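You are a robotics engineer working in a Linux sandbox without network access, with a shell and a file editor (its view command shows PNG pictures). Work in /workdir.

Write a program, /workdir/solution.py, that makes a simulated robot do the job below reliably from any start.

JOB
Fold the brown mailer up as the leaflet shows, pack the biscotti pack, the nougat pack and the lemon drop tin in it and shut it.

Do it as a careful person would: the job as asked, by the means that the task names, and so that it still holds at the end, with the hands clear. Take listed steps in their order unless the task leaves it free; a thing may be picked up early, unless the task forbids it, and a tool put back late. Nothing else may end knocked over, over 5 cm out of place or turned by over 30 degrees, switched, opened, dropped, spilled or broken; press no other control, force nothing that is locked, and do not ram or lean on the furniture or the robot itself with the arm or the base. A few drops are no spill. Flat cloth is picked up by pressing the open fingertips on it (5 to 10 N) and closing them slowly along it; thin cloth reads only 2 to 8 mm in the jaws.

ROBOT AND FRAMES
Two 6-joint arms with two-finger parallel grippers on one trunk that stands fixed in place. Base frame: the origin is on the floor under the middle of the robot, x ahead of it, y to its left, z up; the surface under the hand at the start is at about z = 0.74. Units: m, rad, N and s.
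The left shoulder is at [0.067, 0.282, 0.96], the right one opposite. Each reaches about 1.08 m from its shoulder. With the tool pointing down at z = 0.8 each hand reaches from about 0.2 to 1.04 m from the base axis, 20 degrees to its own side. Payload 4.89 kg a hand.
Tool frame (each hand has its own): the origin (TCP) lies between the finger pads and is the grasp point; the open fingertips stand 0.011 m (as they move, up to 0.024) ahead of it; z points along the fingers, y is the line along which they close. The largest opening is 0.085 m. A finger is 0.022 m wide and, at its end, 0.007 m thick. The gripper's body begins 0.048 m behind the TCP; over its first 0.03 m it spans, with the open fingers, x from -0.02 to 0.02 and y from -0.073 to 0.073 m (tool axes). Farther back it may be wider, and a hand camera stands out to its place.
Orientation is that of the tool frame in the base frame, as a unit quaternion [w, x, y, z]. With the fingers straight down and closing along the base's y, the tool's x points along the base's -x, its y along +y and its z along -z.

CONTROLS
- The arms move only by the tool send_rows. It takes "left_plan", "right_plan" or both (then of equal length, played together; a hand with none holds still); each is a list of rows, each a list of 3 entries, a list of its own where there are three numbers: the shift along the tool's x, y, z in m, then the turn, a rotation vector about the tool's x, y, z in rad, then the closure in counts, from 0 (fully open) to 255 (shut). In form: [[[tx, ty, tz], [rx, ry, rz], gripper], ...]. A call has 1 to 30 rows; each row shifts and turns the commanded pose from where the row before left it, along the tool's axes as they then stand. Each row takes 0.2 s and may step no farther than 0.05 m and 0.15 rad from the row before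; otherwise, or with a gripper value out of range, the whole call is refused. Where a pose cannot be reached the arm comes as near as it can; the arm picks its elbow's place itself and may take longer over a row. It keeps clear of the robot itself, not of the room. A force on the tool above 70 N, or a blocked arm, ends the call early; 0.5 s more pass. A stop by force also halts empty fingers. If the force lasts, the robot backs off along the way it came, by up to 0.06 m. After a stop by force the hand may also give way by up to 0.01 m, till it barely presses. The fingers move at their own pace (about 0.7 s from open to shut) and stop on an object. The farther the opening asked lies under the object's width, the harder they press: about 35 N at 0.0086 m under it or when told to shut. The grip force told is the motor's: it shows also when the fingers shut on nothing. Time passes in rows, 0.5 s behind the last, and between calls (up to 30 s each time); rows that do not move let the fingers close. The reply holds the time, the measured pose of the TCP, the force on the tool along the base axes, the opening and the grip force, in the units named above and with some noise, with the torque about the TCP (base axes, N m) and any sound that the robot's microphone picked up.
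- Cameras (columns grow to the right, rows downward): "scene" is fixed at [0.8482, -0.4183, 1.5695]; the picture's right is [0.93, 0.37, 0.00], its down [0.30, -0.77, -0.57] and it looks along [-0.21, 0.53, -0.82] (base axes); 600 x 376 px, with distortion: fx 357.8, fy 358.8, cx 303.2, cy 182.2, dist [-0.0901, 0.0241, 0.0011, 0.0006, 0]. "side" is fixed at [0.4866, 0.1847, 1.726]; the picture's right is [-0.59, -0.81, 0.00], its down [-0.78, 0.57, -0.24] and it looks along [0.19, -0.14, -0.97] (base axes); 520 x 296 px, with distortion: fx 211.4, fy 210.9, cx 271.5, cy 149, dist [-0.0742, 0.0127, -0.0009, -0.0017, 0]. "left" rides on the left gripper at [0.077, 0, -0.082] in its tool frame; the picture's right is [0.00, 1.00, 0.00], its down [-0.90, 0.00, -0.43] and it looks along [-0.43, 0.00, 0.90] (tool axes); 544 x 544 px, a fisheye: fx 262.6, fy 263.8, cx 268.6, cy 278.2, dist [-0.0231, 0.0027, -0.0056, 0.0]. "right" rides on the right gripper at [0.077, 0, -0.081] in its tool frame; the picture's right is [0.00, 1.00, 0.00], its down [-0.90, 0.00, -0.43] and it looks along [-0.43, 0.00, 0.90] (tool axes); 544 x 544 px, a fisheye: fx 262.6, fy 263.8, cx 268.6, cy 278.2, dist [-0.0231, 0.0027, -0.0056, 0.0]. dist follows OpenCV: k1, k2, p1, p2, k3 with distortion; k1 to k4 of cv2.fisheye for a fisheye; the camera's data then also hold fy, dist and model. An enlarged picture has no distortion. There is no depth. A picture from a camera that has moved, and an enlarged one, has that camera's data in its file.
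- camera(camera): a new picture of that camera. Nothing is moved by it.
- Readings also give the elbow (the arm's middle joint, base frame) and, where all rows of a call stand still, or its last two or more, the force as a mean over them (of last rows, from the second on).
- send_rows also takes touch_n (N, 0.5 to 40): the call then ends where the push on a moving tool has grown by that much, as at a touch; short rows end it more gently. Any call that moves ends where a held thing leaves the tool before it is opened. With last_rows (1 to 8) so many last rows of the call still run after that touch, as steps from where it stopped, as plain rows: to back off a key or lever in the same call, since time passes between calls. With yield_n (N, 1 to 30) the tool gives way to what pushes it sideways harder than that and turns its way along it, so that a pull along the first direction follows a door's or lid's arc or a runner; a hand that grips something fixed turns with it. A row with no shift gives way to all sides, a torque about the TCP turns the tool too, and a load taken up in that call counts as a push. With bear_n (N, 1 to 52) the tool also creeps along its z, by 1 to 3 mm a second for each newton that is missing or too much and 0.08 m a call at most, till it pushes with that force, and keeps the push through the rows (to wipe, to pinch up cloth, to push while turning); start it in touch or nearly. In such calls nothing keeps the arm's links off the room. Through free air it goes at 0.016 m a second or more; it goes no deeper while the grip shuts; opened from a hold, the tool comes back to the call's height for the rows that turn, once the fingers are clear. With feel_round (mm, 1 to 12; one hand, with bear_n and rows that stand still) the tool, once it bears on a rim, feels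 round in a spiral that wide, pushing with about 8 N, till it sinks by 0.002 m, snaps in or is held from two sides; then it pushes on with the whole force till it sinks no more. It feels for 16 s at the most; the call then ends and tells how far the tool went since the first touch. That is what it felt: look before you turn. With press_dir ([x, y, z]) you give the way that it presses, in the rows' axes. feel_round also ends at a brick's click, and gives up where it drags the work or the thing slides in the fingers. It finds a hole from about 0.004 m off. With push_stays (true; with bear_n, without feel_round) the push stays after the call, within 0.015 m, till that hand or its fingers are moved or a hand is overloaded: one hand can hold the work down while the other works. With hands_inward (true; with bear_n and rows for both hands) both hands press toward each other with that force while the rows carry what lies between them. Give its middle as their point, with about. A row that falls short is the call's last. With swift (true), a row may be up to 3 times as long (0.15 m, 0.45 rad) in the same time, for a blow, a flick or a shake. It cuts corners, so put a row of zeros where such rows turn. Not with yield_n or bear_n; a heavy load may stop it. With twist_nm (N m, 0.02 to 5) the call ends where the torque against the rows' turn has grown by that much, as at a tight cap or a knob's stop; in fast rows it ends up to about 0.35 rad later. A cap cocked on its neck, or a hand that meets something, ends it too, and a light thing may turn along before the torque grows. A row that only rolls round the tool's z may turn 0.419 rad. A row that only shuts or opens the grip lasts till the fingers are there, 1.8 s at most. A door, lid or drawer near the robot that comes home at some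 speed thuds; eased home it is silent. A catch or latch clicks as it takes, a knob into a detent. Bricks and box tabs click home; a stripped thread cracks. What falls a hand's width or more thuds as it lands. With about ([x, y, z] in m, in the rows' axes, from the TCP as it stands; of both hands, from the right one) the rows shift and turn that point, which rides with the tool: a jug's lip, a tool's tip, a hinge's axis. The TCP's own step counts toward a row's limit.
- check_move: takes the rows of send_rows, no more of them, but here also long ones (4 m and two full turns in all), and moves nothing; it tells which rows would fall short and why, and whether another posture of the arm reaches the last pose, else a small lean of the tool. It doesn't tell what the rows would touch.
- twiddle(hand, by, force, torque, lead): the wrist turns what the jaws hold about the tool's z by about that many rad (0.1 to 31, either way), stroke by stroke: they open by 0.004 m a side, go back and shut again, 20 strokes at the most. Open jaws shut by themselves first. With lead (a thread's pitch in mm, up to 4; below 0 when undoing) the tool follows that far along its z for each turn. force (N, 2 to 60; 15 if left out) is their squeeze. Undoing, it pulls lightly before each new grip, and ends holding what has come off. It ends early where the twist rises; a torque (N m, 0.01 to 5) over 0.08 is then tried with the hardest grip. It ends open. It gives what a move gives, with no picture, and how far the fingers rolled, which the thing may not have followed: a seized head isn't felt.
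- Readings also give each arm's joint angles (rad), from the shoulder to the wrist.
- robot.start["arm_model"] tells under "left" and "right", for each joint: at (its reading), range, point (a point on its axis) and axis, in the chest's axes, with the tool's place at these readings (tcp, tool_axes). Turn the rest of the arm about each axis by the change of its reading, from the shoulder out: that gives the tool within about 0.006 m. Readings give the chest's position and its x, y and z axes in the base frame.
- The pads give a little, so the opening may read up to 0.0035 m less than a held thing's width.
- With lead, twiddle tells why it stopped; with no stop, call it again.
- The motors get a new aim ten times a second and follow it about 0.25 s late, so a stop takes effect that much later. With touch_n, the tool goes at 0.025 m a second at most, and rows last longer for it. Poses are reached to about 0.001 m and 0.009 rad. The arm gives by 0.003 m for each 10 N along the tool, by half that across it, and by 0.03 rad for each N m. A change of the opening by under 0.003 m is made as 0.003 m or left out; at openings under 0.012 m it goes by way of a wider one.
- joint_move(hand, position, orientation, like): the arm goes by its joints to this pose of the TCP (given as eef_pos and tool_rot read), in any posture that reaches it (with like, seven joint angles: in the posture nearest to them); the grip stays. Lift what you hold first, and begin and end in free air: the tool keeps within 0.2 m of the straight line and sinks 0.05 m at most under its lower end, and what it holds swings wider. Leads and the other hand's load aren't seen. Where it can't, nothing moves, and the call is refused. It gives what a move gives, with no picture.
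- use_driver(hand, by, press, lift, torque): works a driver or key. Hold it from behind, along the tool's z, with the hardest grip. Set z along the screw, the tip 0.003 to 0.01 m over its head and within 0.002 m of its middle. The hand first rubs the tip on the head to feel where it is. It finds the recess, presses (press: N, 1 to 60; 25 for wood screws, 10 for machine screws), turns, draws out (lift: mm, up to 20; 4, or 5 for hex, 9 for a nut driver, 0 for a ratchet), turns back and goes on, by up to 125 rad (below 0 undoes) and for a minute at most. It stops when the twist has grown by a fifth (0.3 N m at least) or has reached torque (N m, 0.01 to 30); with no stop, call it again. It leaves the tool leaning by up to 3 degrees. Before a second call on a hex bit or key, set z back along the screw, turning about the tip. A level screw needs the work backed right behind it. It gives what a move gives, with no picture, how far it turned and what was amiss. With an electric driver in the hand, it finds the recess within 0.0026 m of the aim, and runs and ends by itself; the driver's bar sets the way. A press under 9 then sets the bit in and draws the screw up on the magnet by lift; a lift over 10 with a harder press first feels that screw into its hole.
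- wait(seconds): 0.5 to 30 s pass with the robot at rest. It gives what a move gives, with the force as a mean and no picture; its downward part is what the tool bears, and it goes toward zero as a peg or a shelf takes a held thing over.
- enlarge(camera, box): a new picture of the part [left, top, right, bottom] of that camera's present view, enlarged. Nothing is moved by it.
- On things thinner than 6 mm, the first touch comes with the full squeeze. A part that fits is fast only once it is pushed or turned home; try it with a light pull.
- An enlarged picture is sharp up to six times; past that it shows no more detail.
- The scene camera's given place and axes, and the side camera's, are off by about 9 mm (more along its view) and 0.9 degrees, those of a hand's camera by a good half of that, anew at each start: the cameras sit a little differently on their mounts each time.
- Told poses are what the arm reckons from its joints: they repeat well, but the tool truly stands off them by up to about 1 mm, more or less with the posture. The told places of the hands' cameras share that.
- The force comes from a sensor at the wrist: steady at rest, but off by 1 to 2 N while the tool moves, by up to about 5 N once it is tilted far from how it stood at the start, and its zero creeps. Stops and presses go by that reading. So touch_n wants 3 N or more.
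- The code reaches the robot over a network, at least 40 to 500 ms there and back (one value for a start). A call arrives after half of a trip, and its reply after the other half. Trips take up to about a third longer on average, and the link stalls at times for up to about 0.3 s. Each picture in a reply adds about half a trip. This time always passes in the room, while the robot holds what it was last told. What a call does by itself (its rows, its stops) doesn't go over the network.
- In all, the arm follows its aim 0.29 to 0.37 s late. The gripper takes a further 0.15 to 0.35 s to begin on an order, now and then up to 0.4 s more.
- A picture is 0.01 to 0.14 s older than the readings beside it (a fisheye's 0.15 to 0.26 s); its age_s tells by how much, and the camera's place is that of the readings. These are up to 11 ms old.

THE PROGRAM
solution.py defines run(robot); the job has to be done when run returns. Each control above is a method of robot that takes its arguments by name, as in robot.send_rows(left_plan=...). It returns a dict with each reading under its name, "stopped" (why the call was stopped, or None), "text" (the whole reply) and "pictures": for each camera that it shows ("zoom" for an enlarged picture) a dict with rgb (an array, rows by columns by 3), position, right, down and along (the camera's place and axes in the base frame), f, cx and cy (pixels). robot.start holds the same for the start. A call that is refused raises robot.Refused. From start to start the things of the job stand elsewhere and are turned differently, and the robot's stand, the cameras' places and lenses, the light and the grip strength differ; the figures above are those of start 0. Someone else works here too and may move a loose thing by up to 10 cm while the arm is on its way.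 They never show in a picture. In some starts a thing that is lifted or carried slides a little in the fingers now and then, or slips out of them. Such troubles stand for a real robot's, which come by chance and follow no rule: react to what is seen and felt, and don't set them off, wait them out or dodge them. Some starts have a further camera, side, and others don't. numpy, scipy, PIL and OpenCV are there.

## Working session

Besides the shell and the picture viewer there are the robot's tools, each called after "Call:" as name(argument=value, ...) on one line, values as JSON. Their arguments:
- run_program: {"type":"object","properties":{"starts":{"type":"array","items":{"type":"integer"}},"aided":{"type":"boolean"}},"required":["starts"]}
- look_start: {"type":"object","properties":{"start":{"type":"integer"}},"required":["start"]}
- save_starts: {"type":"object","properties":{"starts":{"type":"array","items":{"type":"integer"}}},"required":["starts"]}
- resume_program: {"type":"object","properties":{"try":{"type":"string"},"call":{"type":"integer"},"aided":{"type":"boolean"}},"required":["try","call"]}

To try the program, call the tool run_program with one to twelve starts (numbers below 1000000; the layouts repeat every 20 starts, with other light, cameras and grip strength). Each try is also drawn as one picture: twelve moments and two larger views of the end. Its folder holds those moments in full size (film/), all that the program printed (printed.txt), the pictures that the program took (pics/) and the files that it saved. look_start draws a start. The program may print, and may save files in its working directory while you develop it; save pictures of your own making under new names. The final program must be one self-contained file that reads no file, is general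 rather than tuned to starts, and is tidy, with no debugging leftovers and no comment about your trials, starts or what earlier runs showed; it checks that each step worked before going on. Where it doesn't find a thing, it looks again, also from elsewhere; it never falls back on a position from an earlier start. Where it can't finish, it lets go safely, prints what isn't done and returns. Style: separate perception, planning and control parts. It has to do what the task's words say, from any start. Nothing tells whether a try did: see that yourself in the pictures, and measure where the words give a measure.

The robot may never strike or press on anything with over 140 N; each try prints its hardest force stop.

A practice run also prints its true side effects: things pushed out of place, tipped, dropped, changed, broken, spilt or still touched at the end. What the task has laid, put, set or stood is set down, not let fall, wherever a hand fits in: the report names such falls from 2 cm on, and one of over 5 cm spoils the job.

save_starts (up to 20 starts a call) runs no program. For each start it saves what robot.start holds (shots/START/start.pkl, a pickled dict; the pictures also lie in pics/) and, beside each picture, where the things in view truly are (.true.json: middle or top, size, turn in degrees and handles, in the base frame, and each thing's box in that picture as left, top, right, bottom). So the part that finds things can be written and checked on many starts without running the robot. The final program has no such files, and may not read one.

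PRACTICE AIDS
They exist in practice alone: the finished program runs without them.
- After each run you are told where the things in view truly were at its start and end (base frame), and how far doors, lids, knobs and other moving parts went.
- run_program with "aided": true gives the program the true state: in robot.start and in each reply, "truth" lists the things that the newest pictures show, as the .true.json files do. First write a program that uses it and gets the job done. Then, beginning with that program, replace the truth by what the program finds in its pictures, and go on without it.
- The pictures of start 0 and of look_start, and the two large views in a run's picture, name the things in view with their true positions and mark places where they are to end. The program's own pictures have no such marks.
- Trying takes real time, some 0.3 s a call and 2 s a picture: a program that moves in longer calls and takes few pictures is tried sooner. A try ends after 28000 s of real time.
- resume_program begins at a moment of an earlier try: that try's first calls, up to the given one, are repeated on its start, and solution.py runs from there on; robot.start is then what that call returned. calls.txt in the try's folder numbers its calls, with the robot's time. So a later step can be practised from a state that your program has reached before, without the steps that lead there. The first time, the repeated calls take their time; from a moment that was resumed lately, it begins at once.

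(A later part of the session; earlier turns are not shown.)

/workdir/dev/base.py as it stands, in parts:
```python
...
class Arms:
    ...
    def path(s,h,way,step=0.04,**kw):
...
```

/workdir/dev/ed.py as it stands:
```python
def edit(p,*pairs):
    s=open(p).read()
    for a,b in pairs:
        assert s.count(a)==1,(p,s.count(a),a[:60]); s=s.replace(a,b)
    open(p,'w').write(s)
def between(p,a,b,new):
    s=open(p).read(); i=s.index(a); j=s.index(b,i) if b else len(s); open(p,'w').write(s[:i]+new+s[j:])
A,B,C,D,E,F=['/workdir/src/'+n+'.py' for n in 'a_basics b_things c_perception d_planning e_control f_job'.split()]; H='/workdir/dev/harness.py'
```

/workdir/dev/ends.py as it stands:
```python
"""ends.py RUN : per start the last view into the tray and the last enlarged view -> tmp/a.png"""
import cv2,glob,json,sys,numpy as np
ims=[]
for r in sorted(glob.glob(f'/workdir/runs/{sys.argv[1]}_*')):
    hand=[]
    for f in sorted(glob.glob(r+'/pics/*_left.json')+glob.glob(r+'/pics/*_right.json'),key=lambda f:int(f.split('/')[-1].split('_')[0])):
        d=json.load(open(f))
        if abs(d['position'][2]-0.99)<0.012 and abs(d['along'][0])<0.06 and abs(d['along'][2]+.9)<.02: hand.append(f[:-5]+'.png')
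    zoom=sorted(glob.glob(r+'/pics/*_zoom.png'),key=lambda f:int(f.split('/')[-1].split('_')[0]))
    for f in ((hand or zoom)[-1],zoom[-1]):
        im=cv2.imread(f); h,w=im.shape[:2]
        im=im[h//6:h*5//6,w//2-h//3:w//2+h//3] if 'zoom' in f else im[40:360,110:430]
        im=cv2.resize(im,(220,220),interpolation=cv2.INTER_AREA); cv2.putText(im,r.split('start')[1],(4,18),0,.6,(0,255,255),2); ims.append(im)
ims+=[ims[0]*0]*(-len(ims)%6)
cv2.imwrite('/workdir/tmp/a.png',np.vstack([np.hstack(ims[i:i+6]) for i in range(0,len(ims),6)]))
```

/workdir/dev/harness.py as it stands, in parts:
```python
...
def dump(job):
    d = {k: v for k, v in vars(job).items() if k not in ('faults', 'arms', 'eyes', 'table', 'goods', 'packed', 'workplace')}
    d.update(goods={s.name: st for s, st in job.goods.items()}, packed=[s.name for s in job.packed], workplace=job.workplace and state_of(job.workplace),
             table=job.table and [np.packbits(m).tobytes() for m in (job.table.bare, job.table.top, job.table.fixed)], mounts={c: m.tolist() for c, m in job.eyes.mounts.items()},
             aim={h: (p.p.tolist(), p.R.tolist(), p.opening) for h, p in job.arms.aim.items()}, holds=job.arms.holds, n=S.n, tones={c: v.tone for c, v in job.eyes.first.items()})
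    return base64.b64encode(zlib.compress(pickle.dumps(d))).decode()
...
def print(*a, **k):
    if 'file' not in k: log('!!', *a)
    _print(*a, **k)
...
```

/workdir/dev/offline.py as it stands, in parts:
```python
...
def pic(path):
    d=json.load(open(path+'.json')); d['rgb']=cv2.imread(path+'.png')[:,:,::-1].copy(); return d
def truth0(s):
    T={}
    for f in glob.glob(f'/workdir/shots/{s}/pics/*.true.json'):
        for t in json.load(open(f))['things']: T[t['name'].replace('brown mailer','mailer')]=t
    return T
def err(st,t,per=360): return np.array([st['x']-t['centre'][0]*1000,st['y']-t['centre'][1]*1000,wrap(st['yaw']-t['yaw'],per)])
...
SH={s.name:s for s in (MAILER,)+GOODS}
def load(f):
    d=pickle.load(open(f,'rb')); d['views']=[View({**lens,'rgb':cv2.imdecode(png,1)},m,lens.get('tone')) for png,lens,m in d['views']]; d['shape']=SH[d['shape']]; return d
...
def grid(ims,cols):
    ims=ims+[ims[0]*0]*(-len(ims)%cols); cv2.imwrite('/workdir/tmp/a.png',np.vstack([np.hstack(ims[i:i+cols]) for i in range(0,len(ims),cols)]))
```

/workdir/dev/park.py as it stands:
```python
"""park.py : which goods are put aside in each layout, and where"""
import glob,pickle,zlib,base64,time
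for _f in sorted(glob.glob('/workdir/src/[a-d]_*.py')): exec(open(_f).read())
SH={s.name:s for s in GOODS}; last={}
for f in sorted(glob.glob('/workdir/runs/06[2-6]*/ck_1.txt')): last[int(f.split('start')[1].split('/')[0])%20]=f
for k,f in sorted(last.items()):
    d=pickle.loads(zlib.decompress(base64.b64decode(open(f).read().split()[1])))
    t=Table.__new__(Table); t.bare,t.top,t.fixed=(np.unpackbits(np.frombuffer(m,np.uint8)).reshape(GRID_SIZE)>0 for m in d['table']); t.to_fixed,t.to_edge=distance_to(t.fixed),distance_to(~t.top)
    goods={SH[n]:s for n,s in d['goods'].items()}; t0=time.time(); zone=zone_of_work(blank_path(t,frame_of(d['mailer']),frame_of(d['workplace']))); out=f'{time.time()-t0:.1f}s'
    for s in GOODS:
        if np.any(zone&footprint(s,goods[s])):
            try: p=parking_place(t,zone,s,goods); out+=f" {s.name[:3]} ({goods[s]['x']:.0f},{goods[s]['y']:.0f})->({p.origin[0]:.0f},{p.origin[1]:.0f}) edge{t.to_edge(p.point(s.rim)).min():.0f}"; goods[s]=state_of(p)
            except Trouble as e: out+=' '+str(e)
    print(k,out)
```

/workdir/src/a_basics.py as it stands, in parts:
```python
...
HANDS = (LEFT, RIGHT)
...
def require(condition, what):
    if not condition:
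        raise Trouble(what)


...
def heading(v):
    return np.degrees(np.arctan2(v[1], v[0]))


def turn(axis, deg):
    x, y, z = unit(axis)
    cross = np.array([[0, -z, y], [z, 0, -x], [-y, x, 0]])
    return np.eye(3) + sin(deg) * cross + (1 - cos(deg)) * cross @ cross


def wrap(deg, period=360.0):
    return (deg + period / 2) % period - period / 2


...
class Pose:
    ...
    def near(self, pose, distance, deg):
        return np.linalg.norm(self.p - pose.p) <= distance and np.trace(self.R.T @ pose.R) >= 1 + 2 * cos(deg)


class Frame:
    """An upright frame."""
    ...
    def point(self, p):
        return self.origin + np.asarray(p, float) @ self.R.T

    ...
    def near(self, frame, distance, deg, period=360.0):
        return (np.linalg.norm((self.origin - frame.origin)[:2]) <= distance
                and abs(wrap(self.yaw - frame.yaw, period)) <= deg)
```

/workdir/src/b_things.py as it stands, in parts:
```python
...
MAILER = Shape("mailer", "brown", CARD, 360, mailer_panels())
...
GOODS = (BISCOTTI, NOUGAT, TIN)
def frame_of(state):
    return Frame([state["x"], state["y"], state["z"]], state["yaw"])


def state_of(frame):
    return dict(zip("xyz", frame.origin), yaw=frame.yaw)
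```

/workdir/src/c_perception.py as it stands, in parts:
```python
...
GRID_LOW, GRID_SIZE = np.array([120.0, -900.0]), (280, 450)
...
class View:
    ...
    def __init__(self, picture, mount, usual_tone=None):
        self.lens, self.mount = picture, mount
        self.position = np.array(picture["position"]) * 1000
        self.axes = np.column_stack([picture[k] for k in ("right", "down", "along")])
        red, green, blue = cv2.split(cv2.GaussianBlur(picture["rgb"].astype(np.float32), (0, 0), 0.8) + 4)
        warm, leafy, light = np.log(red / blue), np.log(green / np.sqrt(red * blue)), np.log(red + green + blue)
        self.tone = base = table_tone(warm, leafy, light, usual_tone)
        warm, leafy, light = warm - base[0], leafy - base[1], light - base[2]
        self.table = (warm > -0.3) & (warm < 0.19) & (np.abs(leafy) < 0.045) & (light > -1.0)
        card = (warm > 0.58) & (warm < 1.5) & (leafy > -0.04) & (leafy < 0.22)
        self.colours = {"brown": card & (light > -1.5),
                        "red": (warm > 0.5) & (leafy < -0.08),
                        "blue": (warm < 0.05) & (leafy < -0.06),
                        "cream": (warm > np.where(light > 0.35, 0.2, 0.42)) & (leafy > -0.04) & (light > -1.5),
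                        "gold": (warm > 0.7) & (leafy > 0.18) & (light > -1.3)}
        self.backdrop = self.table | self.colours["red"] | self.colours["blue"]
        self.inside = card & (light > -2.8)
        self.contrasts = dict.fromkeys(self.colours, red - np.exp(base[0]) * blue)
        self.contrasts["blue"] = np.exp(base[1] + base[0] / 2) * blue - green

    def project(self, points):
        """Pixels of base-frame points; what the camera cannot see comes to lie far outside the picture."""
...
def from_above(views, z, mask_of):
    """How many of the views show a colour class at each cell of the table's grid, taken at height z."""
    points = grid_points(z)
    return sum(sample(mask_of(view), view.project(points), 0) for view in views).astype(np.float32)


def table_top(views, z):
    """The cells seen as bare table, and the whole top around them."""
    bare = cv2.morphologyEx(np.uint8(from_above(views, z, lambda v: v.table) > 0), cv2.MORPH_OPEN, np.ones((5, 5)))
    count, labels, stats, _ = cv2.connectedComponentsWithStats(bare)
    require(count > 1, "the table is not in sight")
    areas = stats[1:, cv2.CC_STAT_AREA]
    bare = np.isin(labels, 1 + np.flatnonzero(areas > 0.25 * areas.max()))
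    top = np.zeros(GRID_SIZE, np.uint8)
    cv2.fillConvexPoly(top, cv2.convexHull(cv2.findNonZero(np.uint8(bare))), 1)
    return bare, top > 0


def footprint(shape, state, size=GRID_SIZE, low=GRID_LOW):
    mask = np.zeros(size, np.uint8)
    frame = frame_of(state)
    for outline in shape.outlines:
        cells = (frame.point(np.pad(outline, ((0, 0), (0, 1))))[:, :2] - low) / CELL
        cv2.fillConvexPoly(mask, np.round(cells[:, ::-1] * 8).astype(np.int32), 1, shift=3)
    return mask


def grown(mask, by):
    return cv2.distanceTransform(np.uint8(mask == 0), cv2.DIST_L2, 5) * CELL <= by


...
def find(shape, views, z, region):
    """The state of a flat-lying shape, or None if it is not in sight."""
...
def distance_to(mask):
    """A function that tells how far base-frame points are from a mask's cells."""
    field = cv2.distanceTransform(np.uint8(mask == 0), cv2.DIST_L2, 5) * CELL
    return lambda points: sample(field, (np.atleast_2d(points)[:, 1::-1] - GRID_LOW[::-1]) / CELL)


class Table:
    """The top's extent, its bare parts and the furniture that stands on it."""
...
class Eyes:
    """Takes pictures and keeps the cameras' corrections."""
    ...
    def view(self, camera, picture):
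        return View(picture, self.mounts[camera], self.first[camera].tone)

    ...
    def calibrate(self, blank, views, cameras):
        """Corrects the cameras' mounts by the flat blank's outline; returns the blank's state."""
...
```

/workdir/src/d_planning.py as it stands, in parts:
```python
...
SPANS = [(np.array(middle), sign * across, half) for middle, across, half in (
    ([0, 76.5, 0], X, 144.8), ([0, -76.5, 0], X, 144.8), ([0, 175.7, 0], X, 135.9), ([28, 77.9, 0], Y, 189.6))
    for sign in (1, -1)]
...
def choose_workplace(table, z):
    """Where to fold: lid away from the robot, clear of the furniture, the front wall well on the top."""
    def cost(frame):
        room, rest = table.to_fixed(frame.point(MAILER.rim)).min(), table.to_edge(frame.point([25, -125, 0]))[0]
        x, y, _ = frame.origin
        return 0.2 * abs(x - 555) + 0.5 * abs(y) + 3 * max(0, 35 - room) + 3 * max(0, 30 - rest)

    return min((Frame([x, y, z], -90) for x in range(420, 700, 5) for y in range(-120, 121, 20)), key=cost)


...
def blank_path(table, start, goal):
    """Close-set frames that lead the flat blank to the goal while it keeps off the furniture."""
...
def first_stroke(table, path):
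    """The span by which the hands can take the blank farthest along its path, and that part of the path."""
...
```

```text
truly, at the end (base frame, m): brown mailer middle [0.554, -0.001, 0.741], turned -86.0 degrees; biscotti pack middle [0.552, 0.021, 0.754], turned -86.0 degrees; brown mailer inside top [0.558, 0.0, 0.743], turned -86.0 degrees; nougat pack middle [0.551, 0.024, 0.774], turned -86.0 degrees; lemon drop tin middle [0.557, -0.059, 0.753], turned -58.0 degrees; brown mailer left wall top middle [0.548, 0.094, 0.799], turned to 93.3 degrees (shut 90.0, open 0.0); brown mailer right wall top middle [0.561, -0.096, 0.799], turned to 92.8 degrees (shut 90.0, open 0.0); brown mailer right front ear middle [0.53, -0.098, 0.769], turned to 89.5 degrees (shut 90.0, open 0.0); brown mailer left outer wall middle [0.548, 0.098, 0.771], turned to 89.5 degrees (shut 90.0, open 0.0); brown mailer right outer wall middle [0.561, -0.099, 0.771], turned to 89.5 degrees (shut 90.0, open 0.0); brown mailer left front ear middle [0.518, 0.092, 0.769], turned to 89.5 degrees (shut 90.0, open 0.0); brown mailer left lid wing middle [0.55, 0.087, 0.776], turned to 89.2 degrees (shut 90.0, open 0.0); brown mailer left inner wall middle [0.549, 0.091, 0.771], turned to 85.9 degrees (shut 90.0, open 0.0); brown mailer right lid wing middle [0.561, -0.088, 0.776], turned to 89.7 degrees (shut 90.0, open 0.0); brown mailer right inner wall middle [0.56, -0.092, 0.771], turned to 86.5 degrees (shut 90.0, open 0.0); brown mailer left back ear middle [0.578, 0.096, 0.769], turned to 89.5 degrees (shut 90.0, open 0.0)
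truly, parts that move: brown mailer left inner wall turns from 90 (shut) to 0 (open) degrees: 0 at the start, -0.9 to 107.3 on the way, 85.9 at the end; brown mailer left wall top turns from 90 (shut) to 0 (open) degrees: 0 at the start, -1.3 to 98.2 on the way, 93.3 at the end; brown mailer left outer wall turns from 90 (shut) to 0 (open) degrees: -0 at the start, -5.2 to 90.4 on the way, 89.5 at the end; brown mailer right back ear turns from 90 (shut) to 0 (open) degrees: 0 at the start, -0.8 to 142.9 on the way, 89.5 at the end; brown mailer left front ear turns from 90 (shut) to 0 (open) degrees: -0 at the start, -6.8 to 148.4 on the way, 89.5 at the end; brown mailer right lid wing turns from 90 (shut) to 0 (open) degrees: 0 at the start, 0 to 151.5 on the way, 89.7 at the end; brown mailer left back ear turns from 90 (shut) to 0 (open) degrees: 0 at the start, -0.8 to 146.7 on the way, 89.5 at the end; brown mailer right wall top turns from 90 (shut) to 0 (open) degrees: 0 at the start, 0 to 95 on the way, 92.8 at the end
The mailer is folded, packed and shut.

start 1023: the program ran to its end; ended at 998 s after 519 calls; force stops 0; side effects: none; picture: runs/072_start1023/film.png
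truly, at the start (base frame, m): brown mailer middle [0.543, 0.061, 0.741], turned -61.0 degrees; biscotti pack middle [0.453, 0.393, 0.751], turned -165.0 degrees; brown mailer inside top [0.546, 0.063, 0.743], turned -61.0 degrees; nougat pack middle [0.59, 0.364, 0.749], turned -154.0 degrees; lemon drop tin middle [0.591, -0.251, 0.75], turned 14.0 degrees; brown mailer left lid wing middle [0.635, 0.235, 0.741], turned to 0.0 degrees (shut 90.0, open 0.0); brown mailer left back ear middle [0.557, 0.204, 0.741], turned to 0.0 degrees (shut 90.0, open 0.0); brown mailer left inner wall middle [0.451, 0.229, 0.741], turned to 0.0 degrees (shut 90.0, open 0.0); brown mailer left wall top middle [0.466, 0.201, 0.741], turned to 0.0 degrees (shut 90.0, open 0.0); brown mailer right inner wall middle [0.635, -0.107, 0.741], turned to 0.0 degrees (shut 90.0, open 0.0); brown mailer right wall top middle [0.62, -0.079, 0.741], turned to 0.0 degrees (shut 90.0, open 0.0); brown mailer right outer wall middle [0.604, -0.051, 0.741], turned to -0.0 degrees (shut 90.0, open 0.0); brown mailer left outer wall middle [0.481, 0.172, 0.741], turned to -0.0 degrees (shut 90.0, open 0.0); brown mailer right front ear middle [0.528, -0.083, 0.741], turned to -0.0 degrees (shut 90.0, open 0.0); brown mailer right back ear middle [0.671, -0.004, 0.741], turned to 0.0 degrees (shut 90.0, open 0.0); brown mailer lid middle [0.687, 0.14, 0.741], turned to -0.0 degrees (shut 90.0, open 0.0)
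truly, at the end (base frame, m): brown mailer middle [0.513, 0.057, 0.741], turned -87.0 degrees; biscotti pack middle [0.511, 0.082, 0.754], turned 93.0 degrees; brown mailer inside top [0.517, 0.057, 0.743], turned -87.0 degrees; nougat pack middle [0.51, 0.082, 0.774], turned 93.0 degrees; lemon drop tin middle [0.515, -0.001, 0.753], turned 60.0 degrees; brown mailer left wall top middle [0.508, 0.152, 0.799], turned to 93.4 degrees (shut 90.0, open 0.0); brown mailer right wall top middle [0.518, -0.038, 0.799], turned to 93.0 degrees (shut 90.0, open 0.0); brown mailer right front ear middle [0.487, -0.04, 0.769], turned to 89.5 degrees (shut 90.0, open 0.0); brown mailer left outer wall middle [0.508, 0.155, 0.771], turned to 89.5 degrees (shut 90.0, open 0.0); brown mailer right outer wall middle [0.518, -0.042, 0.771], turned to 89.5 degrees (shut 90.0, open 0.0); brown mailer left front ear middle [0.478, 0.15, 0.769], turned to 89.5 degrees (shut 90.0, open 0.0); brown mailer left lid wing middle [0.509, 0.144, 0.776], turned to 88.9 degrees (shut 90.0, open 0.0); brown mailer right lid wing middle [0.518, -0.03, 0.776], turned to 89.2 degrees (shut 90.0, open 0.0); brown mailer left inner wall middle [0.508, 0.148, 0.771], turned to 85.9 degrees (shut 90.0, open 0.0); brown mailer right inner wall middle [0.518, -0.034, 0.771], turned to 86.3 degrees (shut 90.0, open 0.0); brown mailer left back ear middle [0.538, 0.153, 0.769], turned to 89.5 degrees (shut 90.0, open 0.0)
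truly, parts that move: brown mailer left lid wing turns from 90 (shut) to 0 (open) degrees: 0 at the start, 0 to 148.8 on the way, 88.9 at the end; brown mailer left back ear turns from 90 (shut) to 0 (open) degrees: 0 at the start, -1 to 147 on the way, 89.5 at the end; brown mailer left inner wall turns from 90 (shut) to 0 (open) degrees: 0 at the start, -1.2 to 107.8 on the way, 85.9 at the end; brown mailer left wall top turns from 90 (shut) to 0 (open) degrees: 0 at the start, -1.7 to 98.2 on the way, 93.4 at the end; brown mailer right inner wall turns from 90 (shut) to 0 (open) degrees: 0 at the start, 0 to 109.5 on the way, 86.3 at the end; brown mailer right wall top turns from 90 (shut) to 0 (open) degrees: 0 at the start, 0 to 95 on the way, 93 at the end; brown mailer right outer wall turns from 90 (shut) to 0 (open) degrees: -0 at the start, -0 to 90.4 on the way, 89.5 at the end; brown mailer left outer wall turns from 90 (shut) to 0 (open) degrees: -0 at the start, -6.5 to 90.4 on the way, 89.5 at the end
The mailer is folded, packed and shut.
```

```bash
cd /workdir && python3 dev/ends.py 072 && ls runs/072_start1006/pics | grep png | head -20 | tr '\n' ' '
```

```text
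000_left.png 000_right.png 000_scene.png 000_side.png 001_left.png 002_right.png 009_left.png 010_right.png 013_left.png 014_right.png 015_left.png 016_right.png 017_zoom.png 018_zoom.png 022_left.png 026_left.png 031_left.png 035_left.png 043_left.png 049_right.png 
```

View /workdir/tmp/a.png

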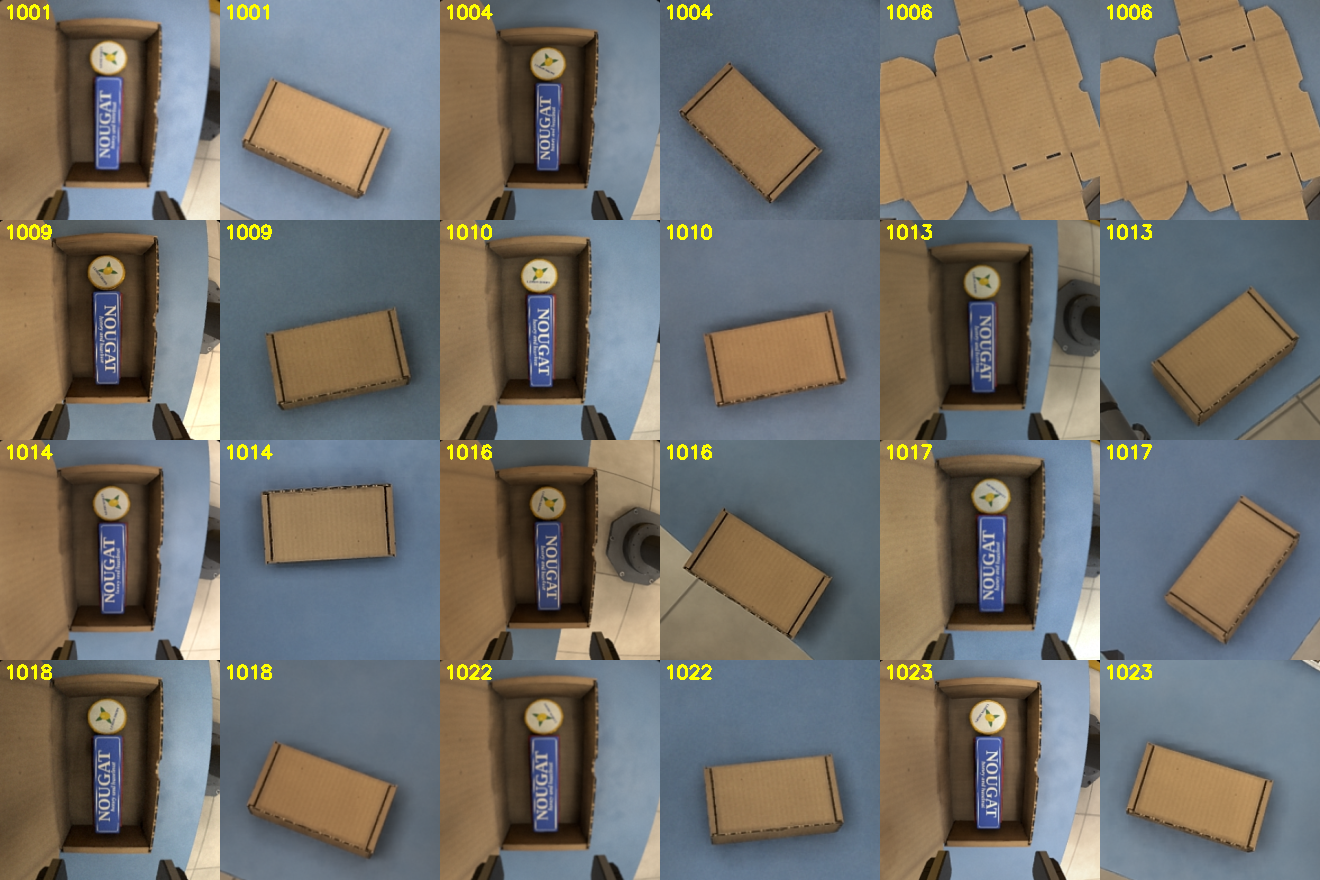

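```bash
cd /workdir && cat > dev/resurvey.py <<'E'
"""resurvey(run) : the table, blank, goods and workplace from a try's own survey pictures (cached)"""
import os
exec(open('/workdir/dev/offline.py').read())
def resurvey(run):
    cache=f'/workdir/tmp/survey_{run}.pkl'
    if not os.path.exists(cache):
        d=f'/workdir/runs/{run}/pics/'
        class R: start={'pictures':{h:pic(d+'000_'+h) for h in HANDS}}
        eyes=Eyes(R); fs=sorted(glob.glob(d+'*.png')); k=next(i for i,f in enumerate(fs) if 'zoom' in f)
        views=[eyes.view(f.split('_')[-1][:-4],pic(f[:-4])) for f in fs[k-6:k-2]]
        blank=eyes.calibrate(find(MAILER,views,740,grown(table_top(views,740)[1],60)),views,HANDS); t=Table(views,740,blank)
        goods={s:find(s,views,740,t.top&~t.fixed) for s in GOODS}; missing=[s.name for s in goods if not goods[s]]; goods={s:g for s,g in goods.items() if g}; t=Table(views,740,blank,goods)
        pickle.dump((t.bare,t.top,t.fixed,blank,{s.name:g for s,g in goods.items()}),open(cache,'wb'))
    t=Table.__new__(Table); t.bare,t.top,t.fixed,blank,goods=pickle.load(open(cache,'rb')); t.to_fixed,t.to_edge=distance_to(t.fixed),distance_to(~t.top)
    return t,blank,{SH[n]:g for n,g in goods.items()}
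def chart(t,frames,extra=()):
    im=np.zeros((*GRID_SIZE,3),np.uint8); im[t.top]=(90,90,90); im[t.bare]=(160,110,70); im[t.fixed]=(255,255,255)
    for f,c in frames: cv2.drawContours(im,cv2.findContours(footprint(MAILER,state_of(f)),cv2.RETR_EXTERNAL,cv2.CHAIN_APPROX_NONE)[0],-1,c,1)
    for s,g in extra: im[footprint(s,g)>0]=(0,0,255)
    return np.ascontiguousarray(im[::-1,::-1][:,50:400])
E
python3 - <<'E'
exec(open('/workdir/dev/resurvey.py').read())
ims=[]
for run in ('072_start1006','065_start226','062_start206'):
    t,blank,goods=resurvey(run); w=choose_workplace(t,740); f=frame_of(blank); fr=[(f,(0,255,255)),(w,(0,255,0))]; print(run,w.origin)
    span,frames=first_stroke(t,blank_path(t,f,w)); print(span,len(frames),frames[-1].origin,frames[-1].yaw); f=frames[-1]; fr.append((f,(255,0,255)))
    if '1006' in run: f=Frame([475,21,740],-28)
    for span in SPANS:
        pads=[f.point(span[0]+s*(span[2]+10)*span[1]) for s in (-1,1)]; a=abs(wrap(heading(f.R@span[1])-90))
        if a<90: print('  ',span[0],span[1],round(a),t.to_edge(pads),t.to_fixed(pads))
    ims.append(cv2.resize(chart(t,fr,goods.items()),None,fx=1.5,fy=1.5))
grid(ims,3)
E
```

```text
072_start1006 [515.   0. 740.]
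(array([28. , 77.9,  0. ]), array([0., 1., 0.]), 189.6) 32 [516.8 -11.8 740. ] -63.742178216717136
   [ 0.  76.5  0. ] [-1. -0. -0.] 62 [408.4 178.5] [172.4  62.2]
   [  0.  -76.5   0. ] [-1. -0. -0.] 62 [335.9  86. ] [244.2   0. ]
   [  0.  175.7   0. ] [-1. -0. -0.] 62 [373.7 246.4] [133.7 116.7]
   [28.  77.9  0. ] [0. 1. 0.] 28 [206.5 430. ] [137.6 187. ]
065_start226 [515.   0. 740.]
(array([28. , 77.9,  0. ]), array([0., 1., 0.]), 189.6) 32 [517.1 -12.  740. ] -63.698610648226854
   [ 0.  76.5  0. ] [-1. -0. -0.] 26 [350.2 213.1] [165.8 298.9]
   [  0.  -76.5   0. ] [-1. -0. -0.] 26 [213.1  75.9] [309.4 440.1]
   [  0.  175.7   0. ] [-1. -0. -0.] 26 [320.8 305.9] [ 80.8 210.1]
   [28.  77.9  0. ] [0. 1. 0.] 64 [116.4 281.8] [399.6  41.8]
062_start206 [515.   0. 740.]
(array([28. , 77.9,  0. ]), array([0., 1., 0.]), 189.6) 32 [517.  -11.9 740. ] -63.70953019288967
   [ 0.  76.5  0. ] [-1. -0. -0.] 26 [350.2 209.1] [165.8 302.9]
   [  0.  -76.5   0. ] [-1. -0. -0.] 26 [213.   71.9] [308.6 440.1]
   [  0.  175.7   0. ] [-1. -0. -0.] 26 [320.8 301.9] [ 80.8 210.1]
   [28.  77.9  0. ] [0. 1. 0.] 64 [116.3 281.8] [399.7  41.8]
```

View /workdir/tmp/a.png

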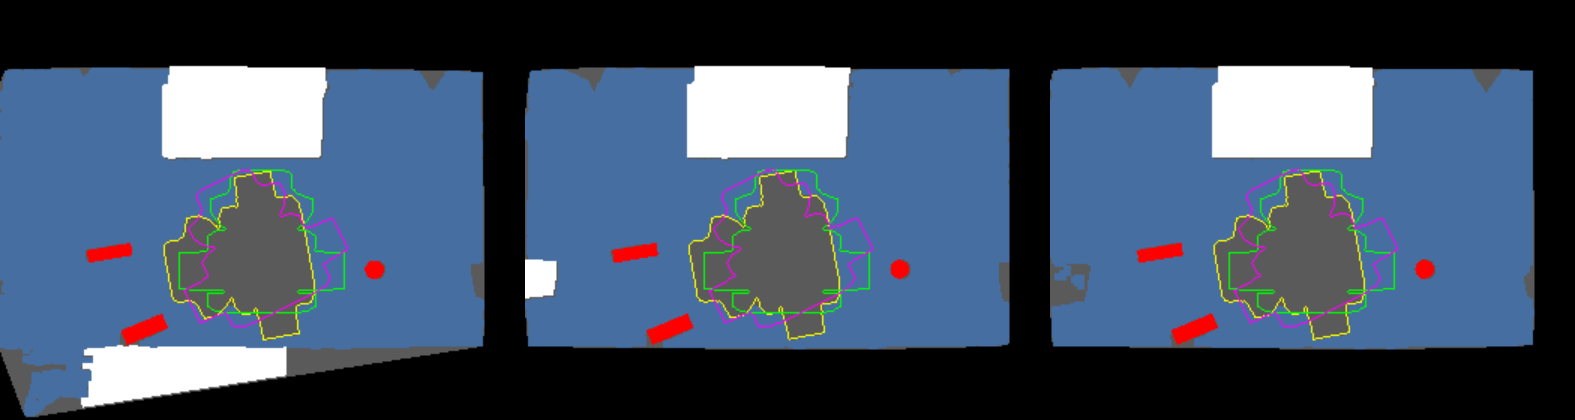

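```bash
cd /workdir && cat > dev/maps.py <<'E'
exec(open('/workdir/dev/resurvey.py').read())
from multiprocessing import Pool
runs=sorted((r.split('/')[-1] for p in ('062','063','065','066','067','072') for r in glob.glob(f'/workdir/runs/{p}_*')),key=lambda r:int(r.split('start')[1])%20)
def one(run):
    try: t,blank,goods=resurvey(run)
    except Exception as e: print(run,e); return np.zeros((160,200,3),np.uint8)
    im=cv2.resize(chart(t,[(frame_of(blank),(0,255,255))],goods.items()),(200,160),interpolation=cv2.INTER_AREA); cv2.putText(im,run.split('start')[1],(2,156),0,.45,(0,255,255)); return im
cv2.setNumThreads(1)
with Pool(2) as p: grid(p.map(one,runs),8)
E
time python3 dev/maps.py; cp tmp/a.png tmp/b.png; python3 - <<'E'
exec(open('/workdir/dev/resurvey.py').read())
d='/workdir/runs/072_start1006/pics/'
class R: start={'pictures':{h:pic(d+'000_'+h) for h in HANDS}}
eyes=Eyes(R); ims=[]
for n in ('009_left','013_left','010_right','014_right'):
    v=eyes.view(n[4:],pic(d+n)); im=v.lens['rgb'][:,:,::-1].copy(); cv2.drawContours(im,cv2.findContours(np.uint8(v.table),cv2.RETR_LIST,cv2.CHAIN_APPROX_NONE)[0],-1,(0,255,0),1)
    cv2.circle(im,tuple(v.project(np.array([220,600,740.])).astype(int).tolist()),14,(0,0,255),2); ims.append(cv2.resize(im,(400,400)))
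grid(ims,4)
E
```

```text
real	1m5.169s
user	1m55.633s
sys	0m4.807s
```

View /workdir/tmp/b.png

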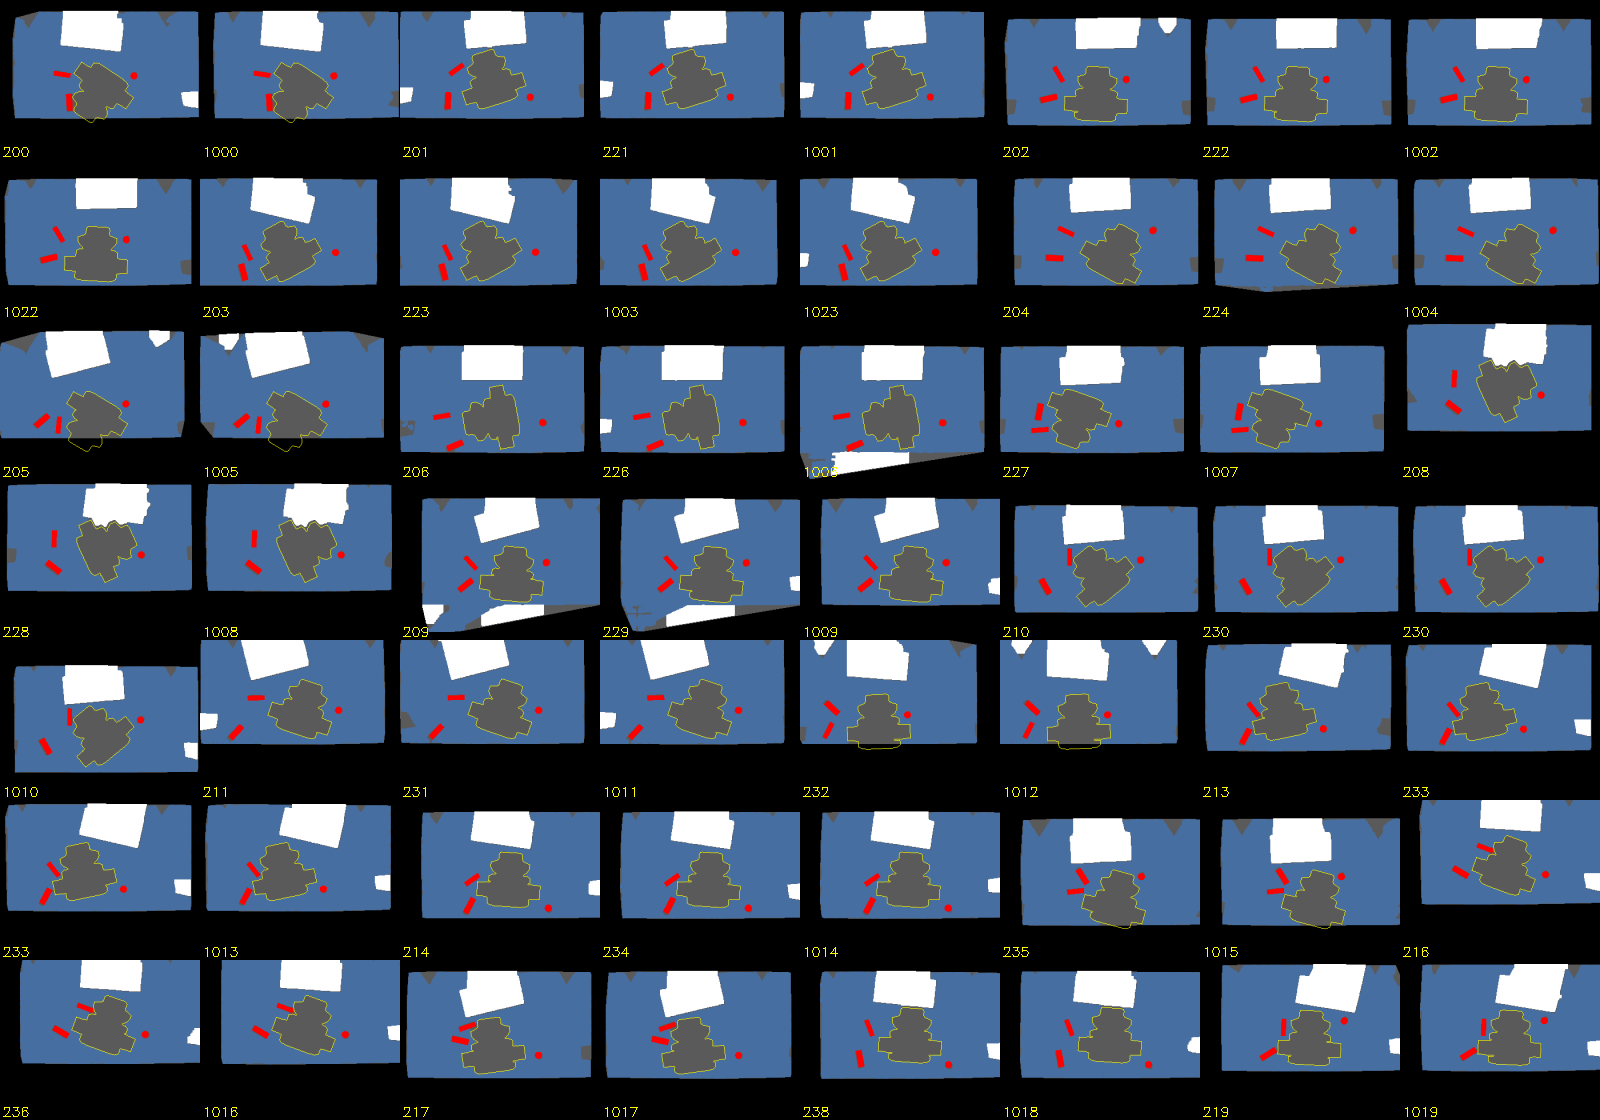

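View /workdir/tmp/a.png

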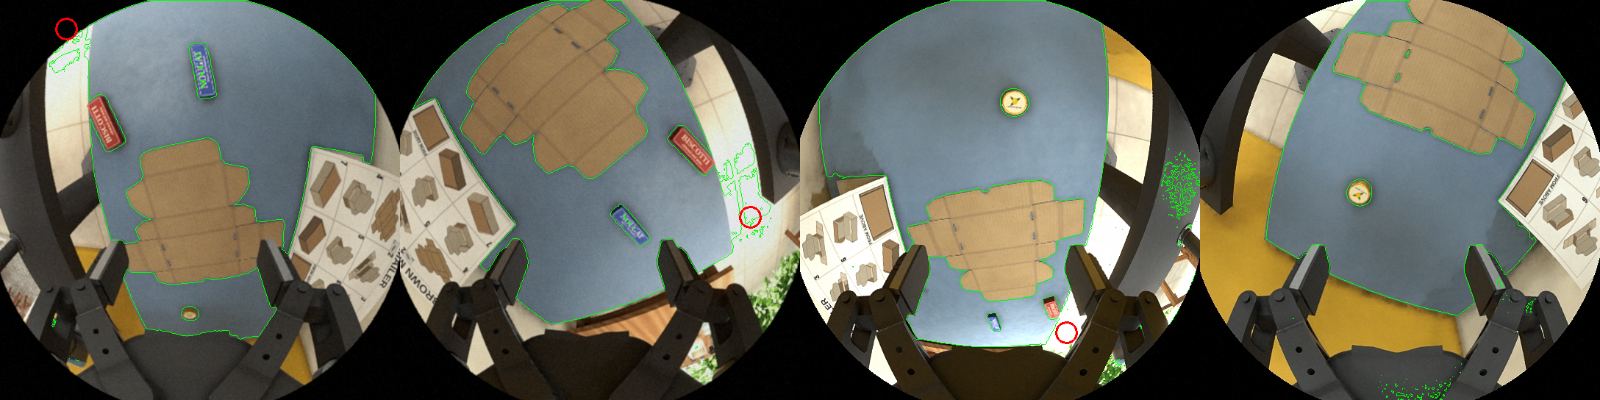

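```bash
cd /workdir && python3 - <<'E'
exec(open('/workdir/dev/ed.py').read())
edit(C,('''(np.abs(leafy) < 0.045) & (light > -1.0)
''','''(np.abs(leafy) < 0.045) & (light > -1.0) & (red < 250)
'''))
between(C,'def table_top(views, z):','def footprint(','''def table_top(views, z):
    """The cells seen as bare table, and the whole top: the rectangle whose rows and columns are mostly bare."""
    bare = cv2.morphologyEx(np.uint8(from_above(views, z, lambda v: v.table) > 0), cv2.MORPH_OPEN, np.ones((5, 5))) > 0
    require(bare.any(), "the table is not in sight")
    rows, columns = (np.flatnonzero(count > 0.45 * count.max()) for count in (bare.sum(axis=1), bare.sum(axis=0)))
    top = np.zeros(GRID_SIZE, bool)
    top[rows[0]:rows[-1] + 1, columns[0]:columns[-1] + 1] = True
    return bare & top, top


''')
E
grep -n -A12 "def table_top" src/c_perception.py; rm tmp/survey_*; python3 dev/maps.py; python3 - <<'E'
exec(open('/workdir/dev/offline.py').read())
out=[]
for f in sorted(glob.glob('/workdir/shots/*/start.pkl')):
    s=int(f.split('/')[-2])
    class R: start=pickle.load(open(f,'rb'))
    e=Eyes(R); views=[e.first[h] for h in HANDS]; b=find(MAILER,views,740,grown(table_top(views,740)[1],60))
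    out.append(f"{s}:{'none' if b is None else np.abs(err(b,truth0(s)['mailer'])).max().round()}")
print(' '.join(out))
E
```

```text
193:def table_top(views, z):
194-    """The cells seen as bare table, and the whole top: the rectangle whose rows and columns are mostly bare."""
195-    bare = cv2.morphologyEx(np.uint8(from_above(views, z, lambda v: v.table) > 0), cv2.MORPH_OPEN, np.ones((5, 5))) > 0
196-    require(bare.any(), "the table is not in sight")
197-    rows, columns = (np.flatnonzero(count > 0.45 * count.max()) for count in (bare.sum(axis=1), bare.sum(axis=0)))
198-    top = np.zeros(GRID_SIZE, bool)
199-    top[rows[0]:rows[-1] + 1, columns[0]:columns[-1] + 1] = True
200-    return bare & top, top
201-
202-
203-def footprint(shape, state, size=GRID_SIZE, low=GRID_LOW):
204-    mask = np.zeros(size, np.uint8)
205-    frame = frame_of(state)
0:8.0 1:2.0 10:11.0 11:7.0 12:1.0 13:2.0 14:4.0 15:1.0 16:4.0 17:2.0 18:3.0 19:4.0 2:3.0 200:3.0 201:7.0 202:9.0 203:11.0 204:1.0 205:7.0 206:4.0 207:2.0 208:5.0 209:8.0 210:4.0 211:1.0 212:7.0 213:5.0 214:5.0 215:3.0 216:11.0 217:9.0 218:7.0 219:5.0 3:1.0 4:5.0 5:1.0 6:6.0 7:5.0 8:5.0 9:2.0
```

View /workdir/tmp/a.png

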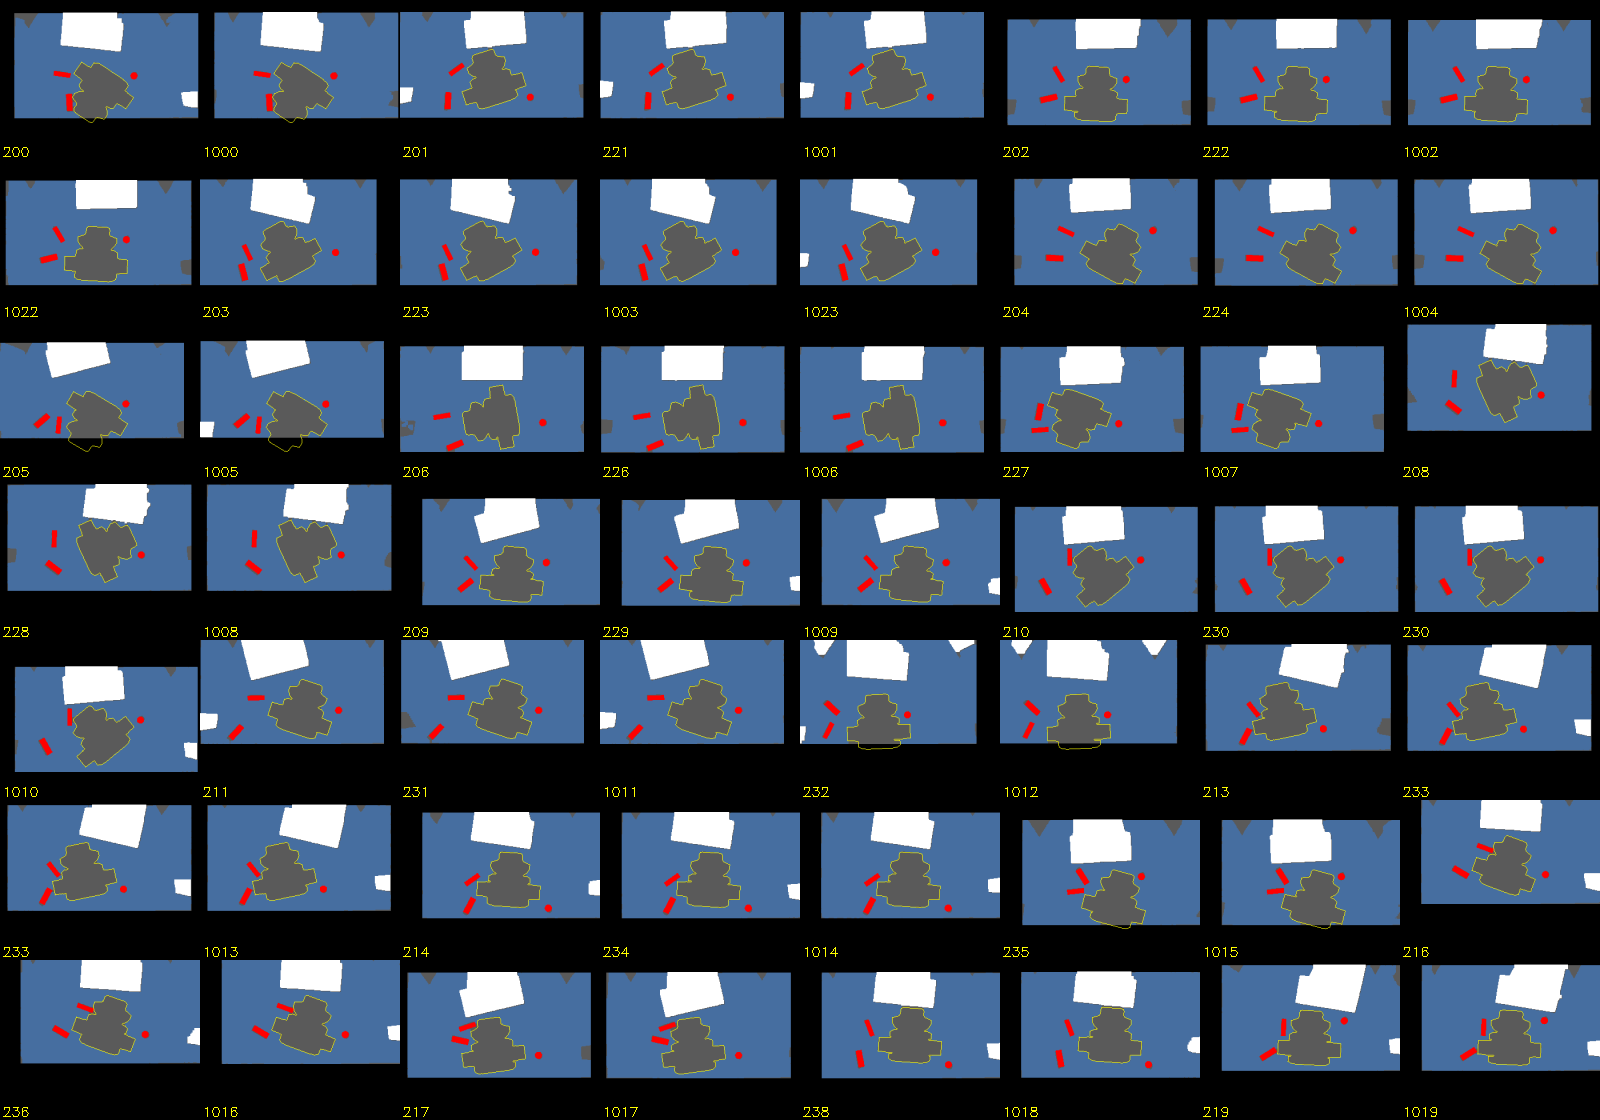

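```bash
cd /workdir && cat > dev/mc.py <<'E'
"""mc.py [n] : the blank's strokes and the parking from random starts"""
exec(open('/workdir/dev/resurvey.py').read())
from multiprocessing import Pool
runs=sorted((f.split('survey_')[1][:-4] for f in glob.glob('/workdir/tmp/survey_0[67][72]_start1*')),key=lambda r:int(r.split('start')[1])%20)
def one(run):
    t,blank,goods=resurvey(run); w=choose_workplace(t,740); rng=np.random.default_rng(1); f0=frame_of(blank); res={'near':[], 'any':[]}; bad=[]
    for kind in res:
        while len(res[kind])<int((sys.argv[1:] or [12])[0]):
            yaw=f0.yaw+(rng.uniform(-15,15) if kind=='near' else rng.uniform(-180,180))
            f=Frame(f0.point(45*Y)+turn(Z,rng.uniform(0,360))@X*rng.uniform(0,100)-turn(Z,yaw)@Y*45,yaw)
            if t.to_fixed(f.point(MAILER.rim)).min()<3 or t.to_edge(f.point(45*Y))[0]<90: continue
            n=0; s=f
            while not f.near(w,15,4) and n<9:
                span,frames=first_stroke(t,blank_path(t,f,w))
                if len(frames)<2: n=99; bad.append((run,s,f)); break
                f=Frame(frames[-1].origin+rng.normal(0,2,3)*[1,1,0],frames[-1].yaw+rng.normal(0,1)); n+=1
            res[kind].append(n)
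    print(run[4:],w.origin[:2],{k:''.join('X' if n==99 else str(n) for n in v) for k,v in res.items()},flush=True)
    return [cv2.resize(chart(t,[(s,(0,255,255)),(f,(255,0,255))]),(262,210)) for _,s,f in bad[:2]]
cv2.setNumThreads(1)
with Pool(2) as p: ims=sum(p.map(one,runs),[])
if ims: grid(ims[:18],6)
E
time python3 dev/mc.py 14; python3 - <<'E'
exec(open('/workdir/dev/resurvey.py').read())
lo=[]
for f in glob.glob('/workdir/tmp/survey_*'):
    t,b,g=resurvey(f.split('survey_')[1][:-4]); c=t.bare.sum(1)/t.bare.sum(1).max(); k=np.flatnonzero(c)[0]; lo.append((c[k+2:k+8].min(),c[k+2:k+80].min()))
print(np.min(lo,0)*100)
E
```

```text
start1002 [555.   0.] {'near': '11111111111111', 'any': '31111223322311'}
start1000 [565.   0.] {'near': '23332322322223', 'any': '11223123111222'}
start1023 [515.  60.] {'near': '11111111111111', 'any': '22123133111212'}
start1001 [570.   0.] {'near': '11111111111111', 'any': '11122233222221'}
start1003 [515. 120.] {'near': '11111111111111', 'any': '22123133122123'}
start1022 [555.   0.] {'near': '11111111111111', 'any': '31111223322311'}
start1004 [555.   0.] {'near': '11111111111111', 'any': '12232212232322'}
start1007 [485.   0.] {'near': '32332322323332', 'any': '21312212221322'}
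start1005 [570.   0.] {'near': '33333333333333', 'any': '31312231311132'}
start1008 [615.   0.] {'near': '11111121211211', 'any': '21331312232223'}
start1006 [515.   0.] {'near': '22222222222222', 'any': '22331121221222'}
start1009 [515. -20.] {'near': '11111111111111', 'any': '13121112331322'}
start1010 [500.   0.] {'near': '11111111111111', 'any': '11122112312222'}
start1013 [615.   0.] {'near': '11111111111111', 'any': '21132211111222'}
start1011 [665.   0.] {'near': '11111111111111', 'any': '12131111122121'}
start1014 [565.   0.] {'near': '11111111111111', 'any': '21132121111222'}
start1012 [655.   0.] {'near': '11111111111111', 'any': '33111113131231'}
start1015 [515.   0.] {'near': '11111111111111', 'any': '31211123311221'}
start1016 [665.   0.] {'near': '11111111111111', 'any': '21123122212211'}
start1019 [615.   0.] {'near': '11111111111111', 'any': '22321211112221'}
start1017 [565.   0.] {'near': '11111111111111', 'any': '21132213223112'}
start1018 [570.   0.] {'near': '11111111111111', 'any': '22223222213131'}
[64.2 47.2]
real	0m21.879s
user	0m39.829s
sys	0m0.075s
```

```bash
cd /workdir && sed -i 's/count > 0.45 \* count.max()/count > 0.4 * count.max()/' src/c_perception.py && sed -i 's/for y in range(-120, 121, 20)/for y in range(-80, 81, 20)/' src/d_planning.py
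```

```text
(no output)
```

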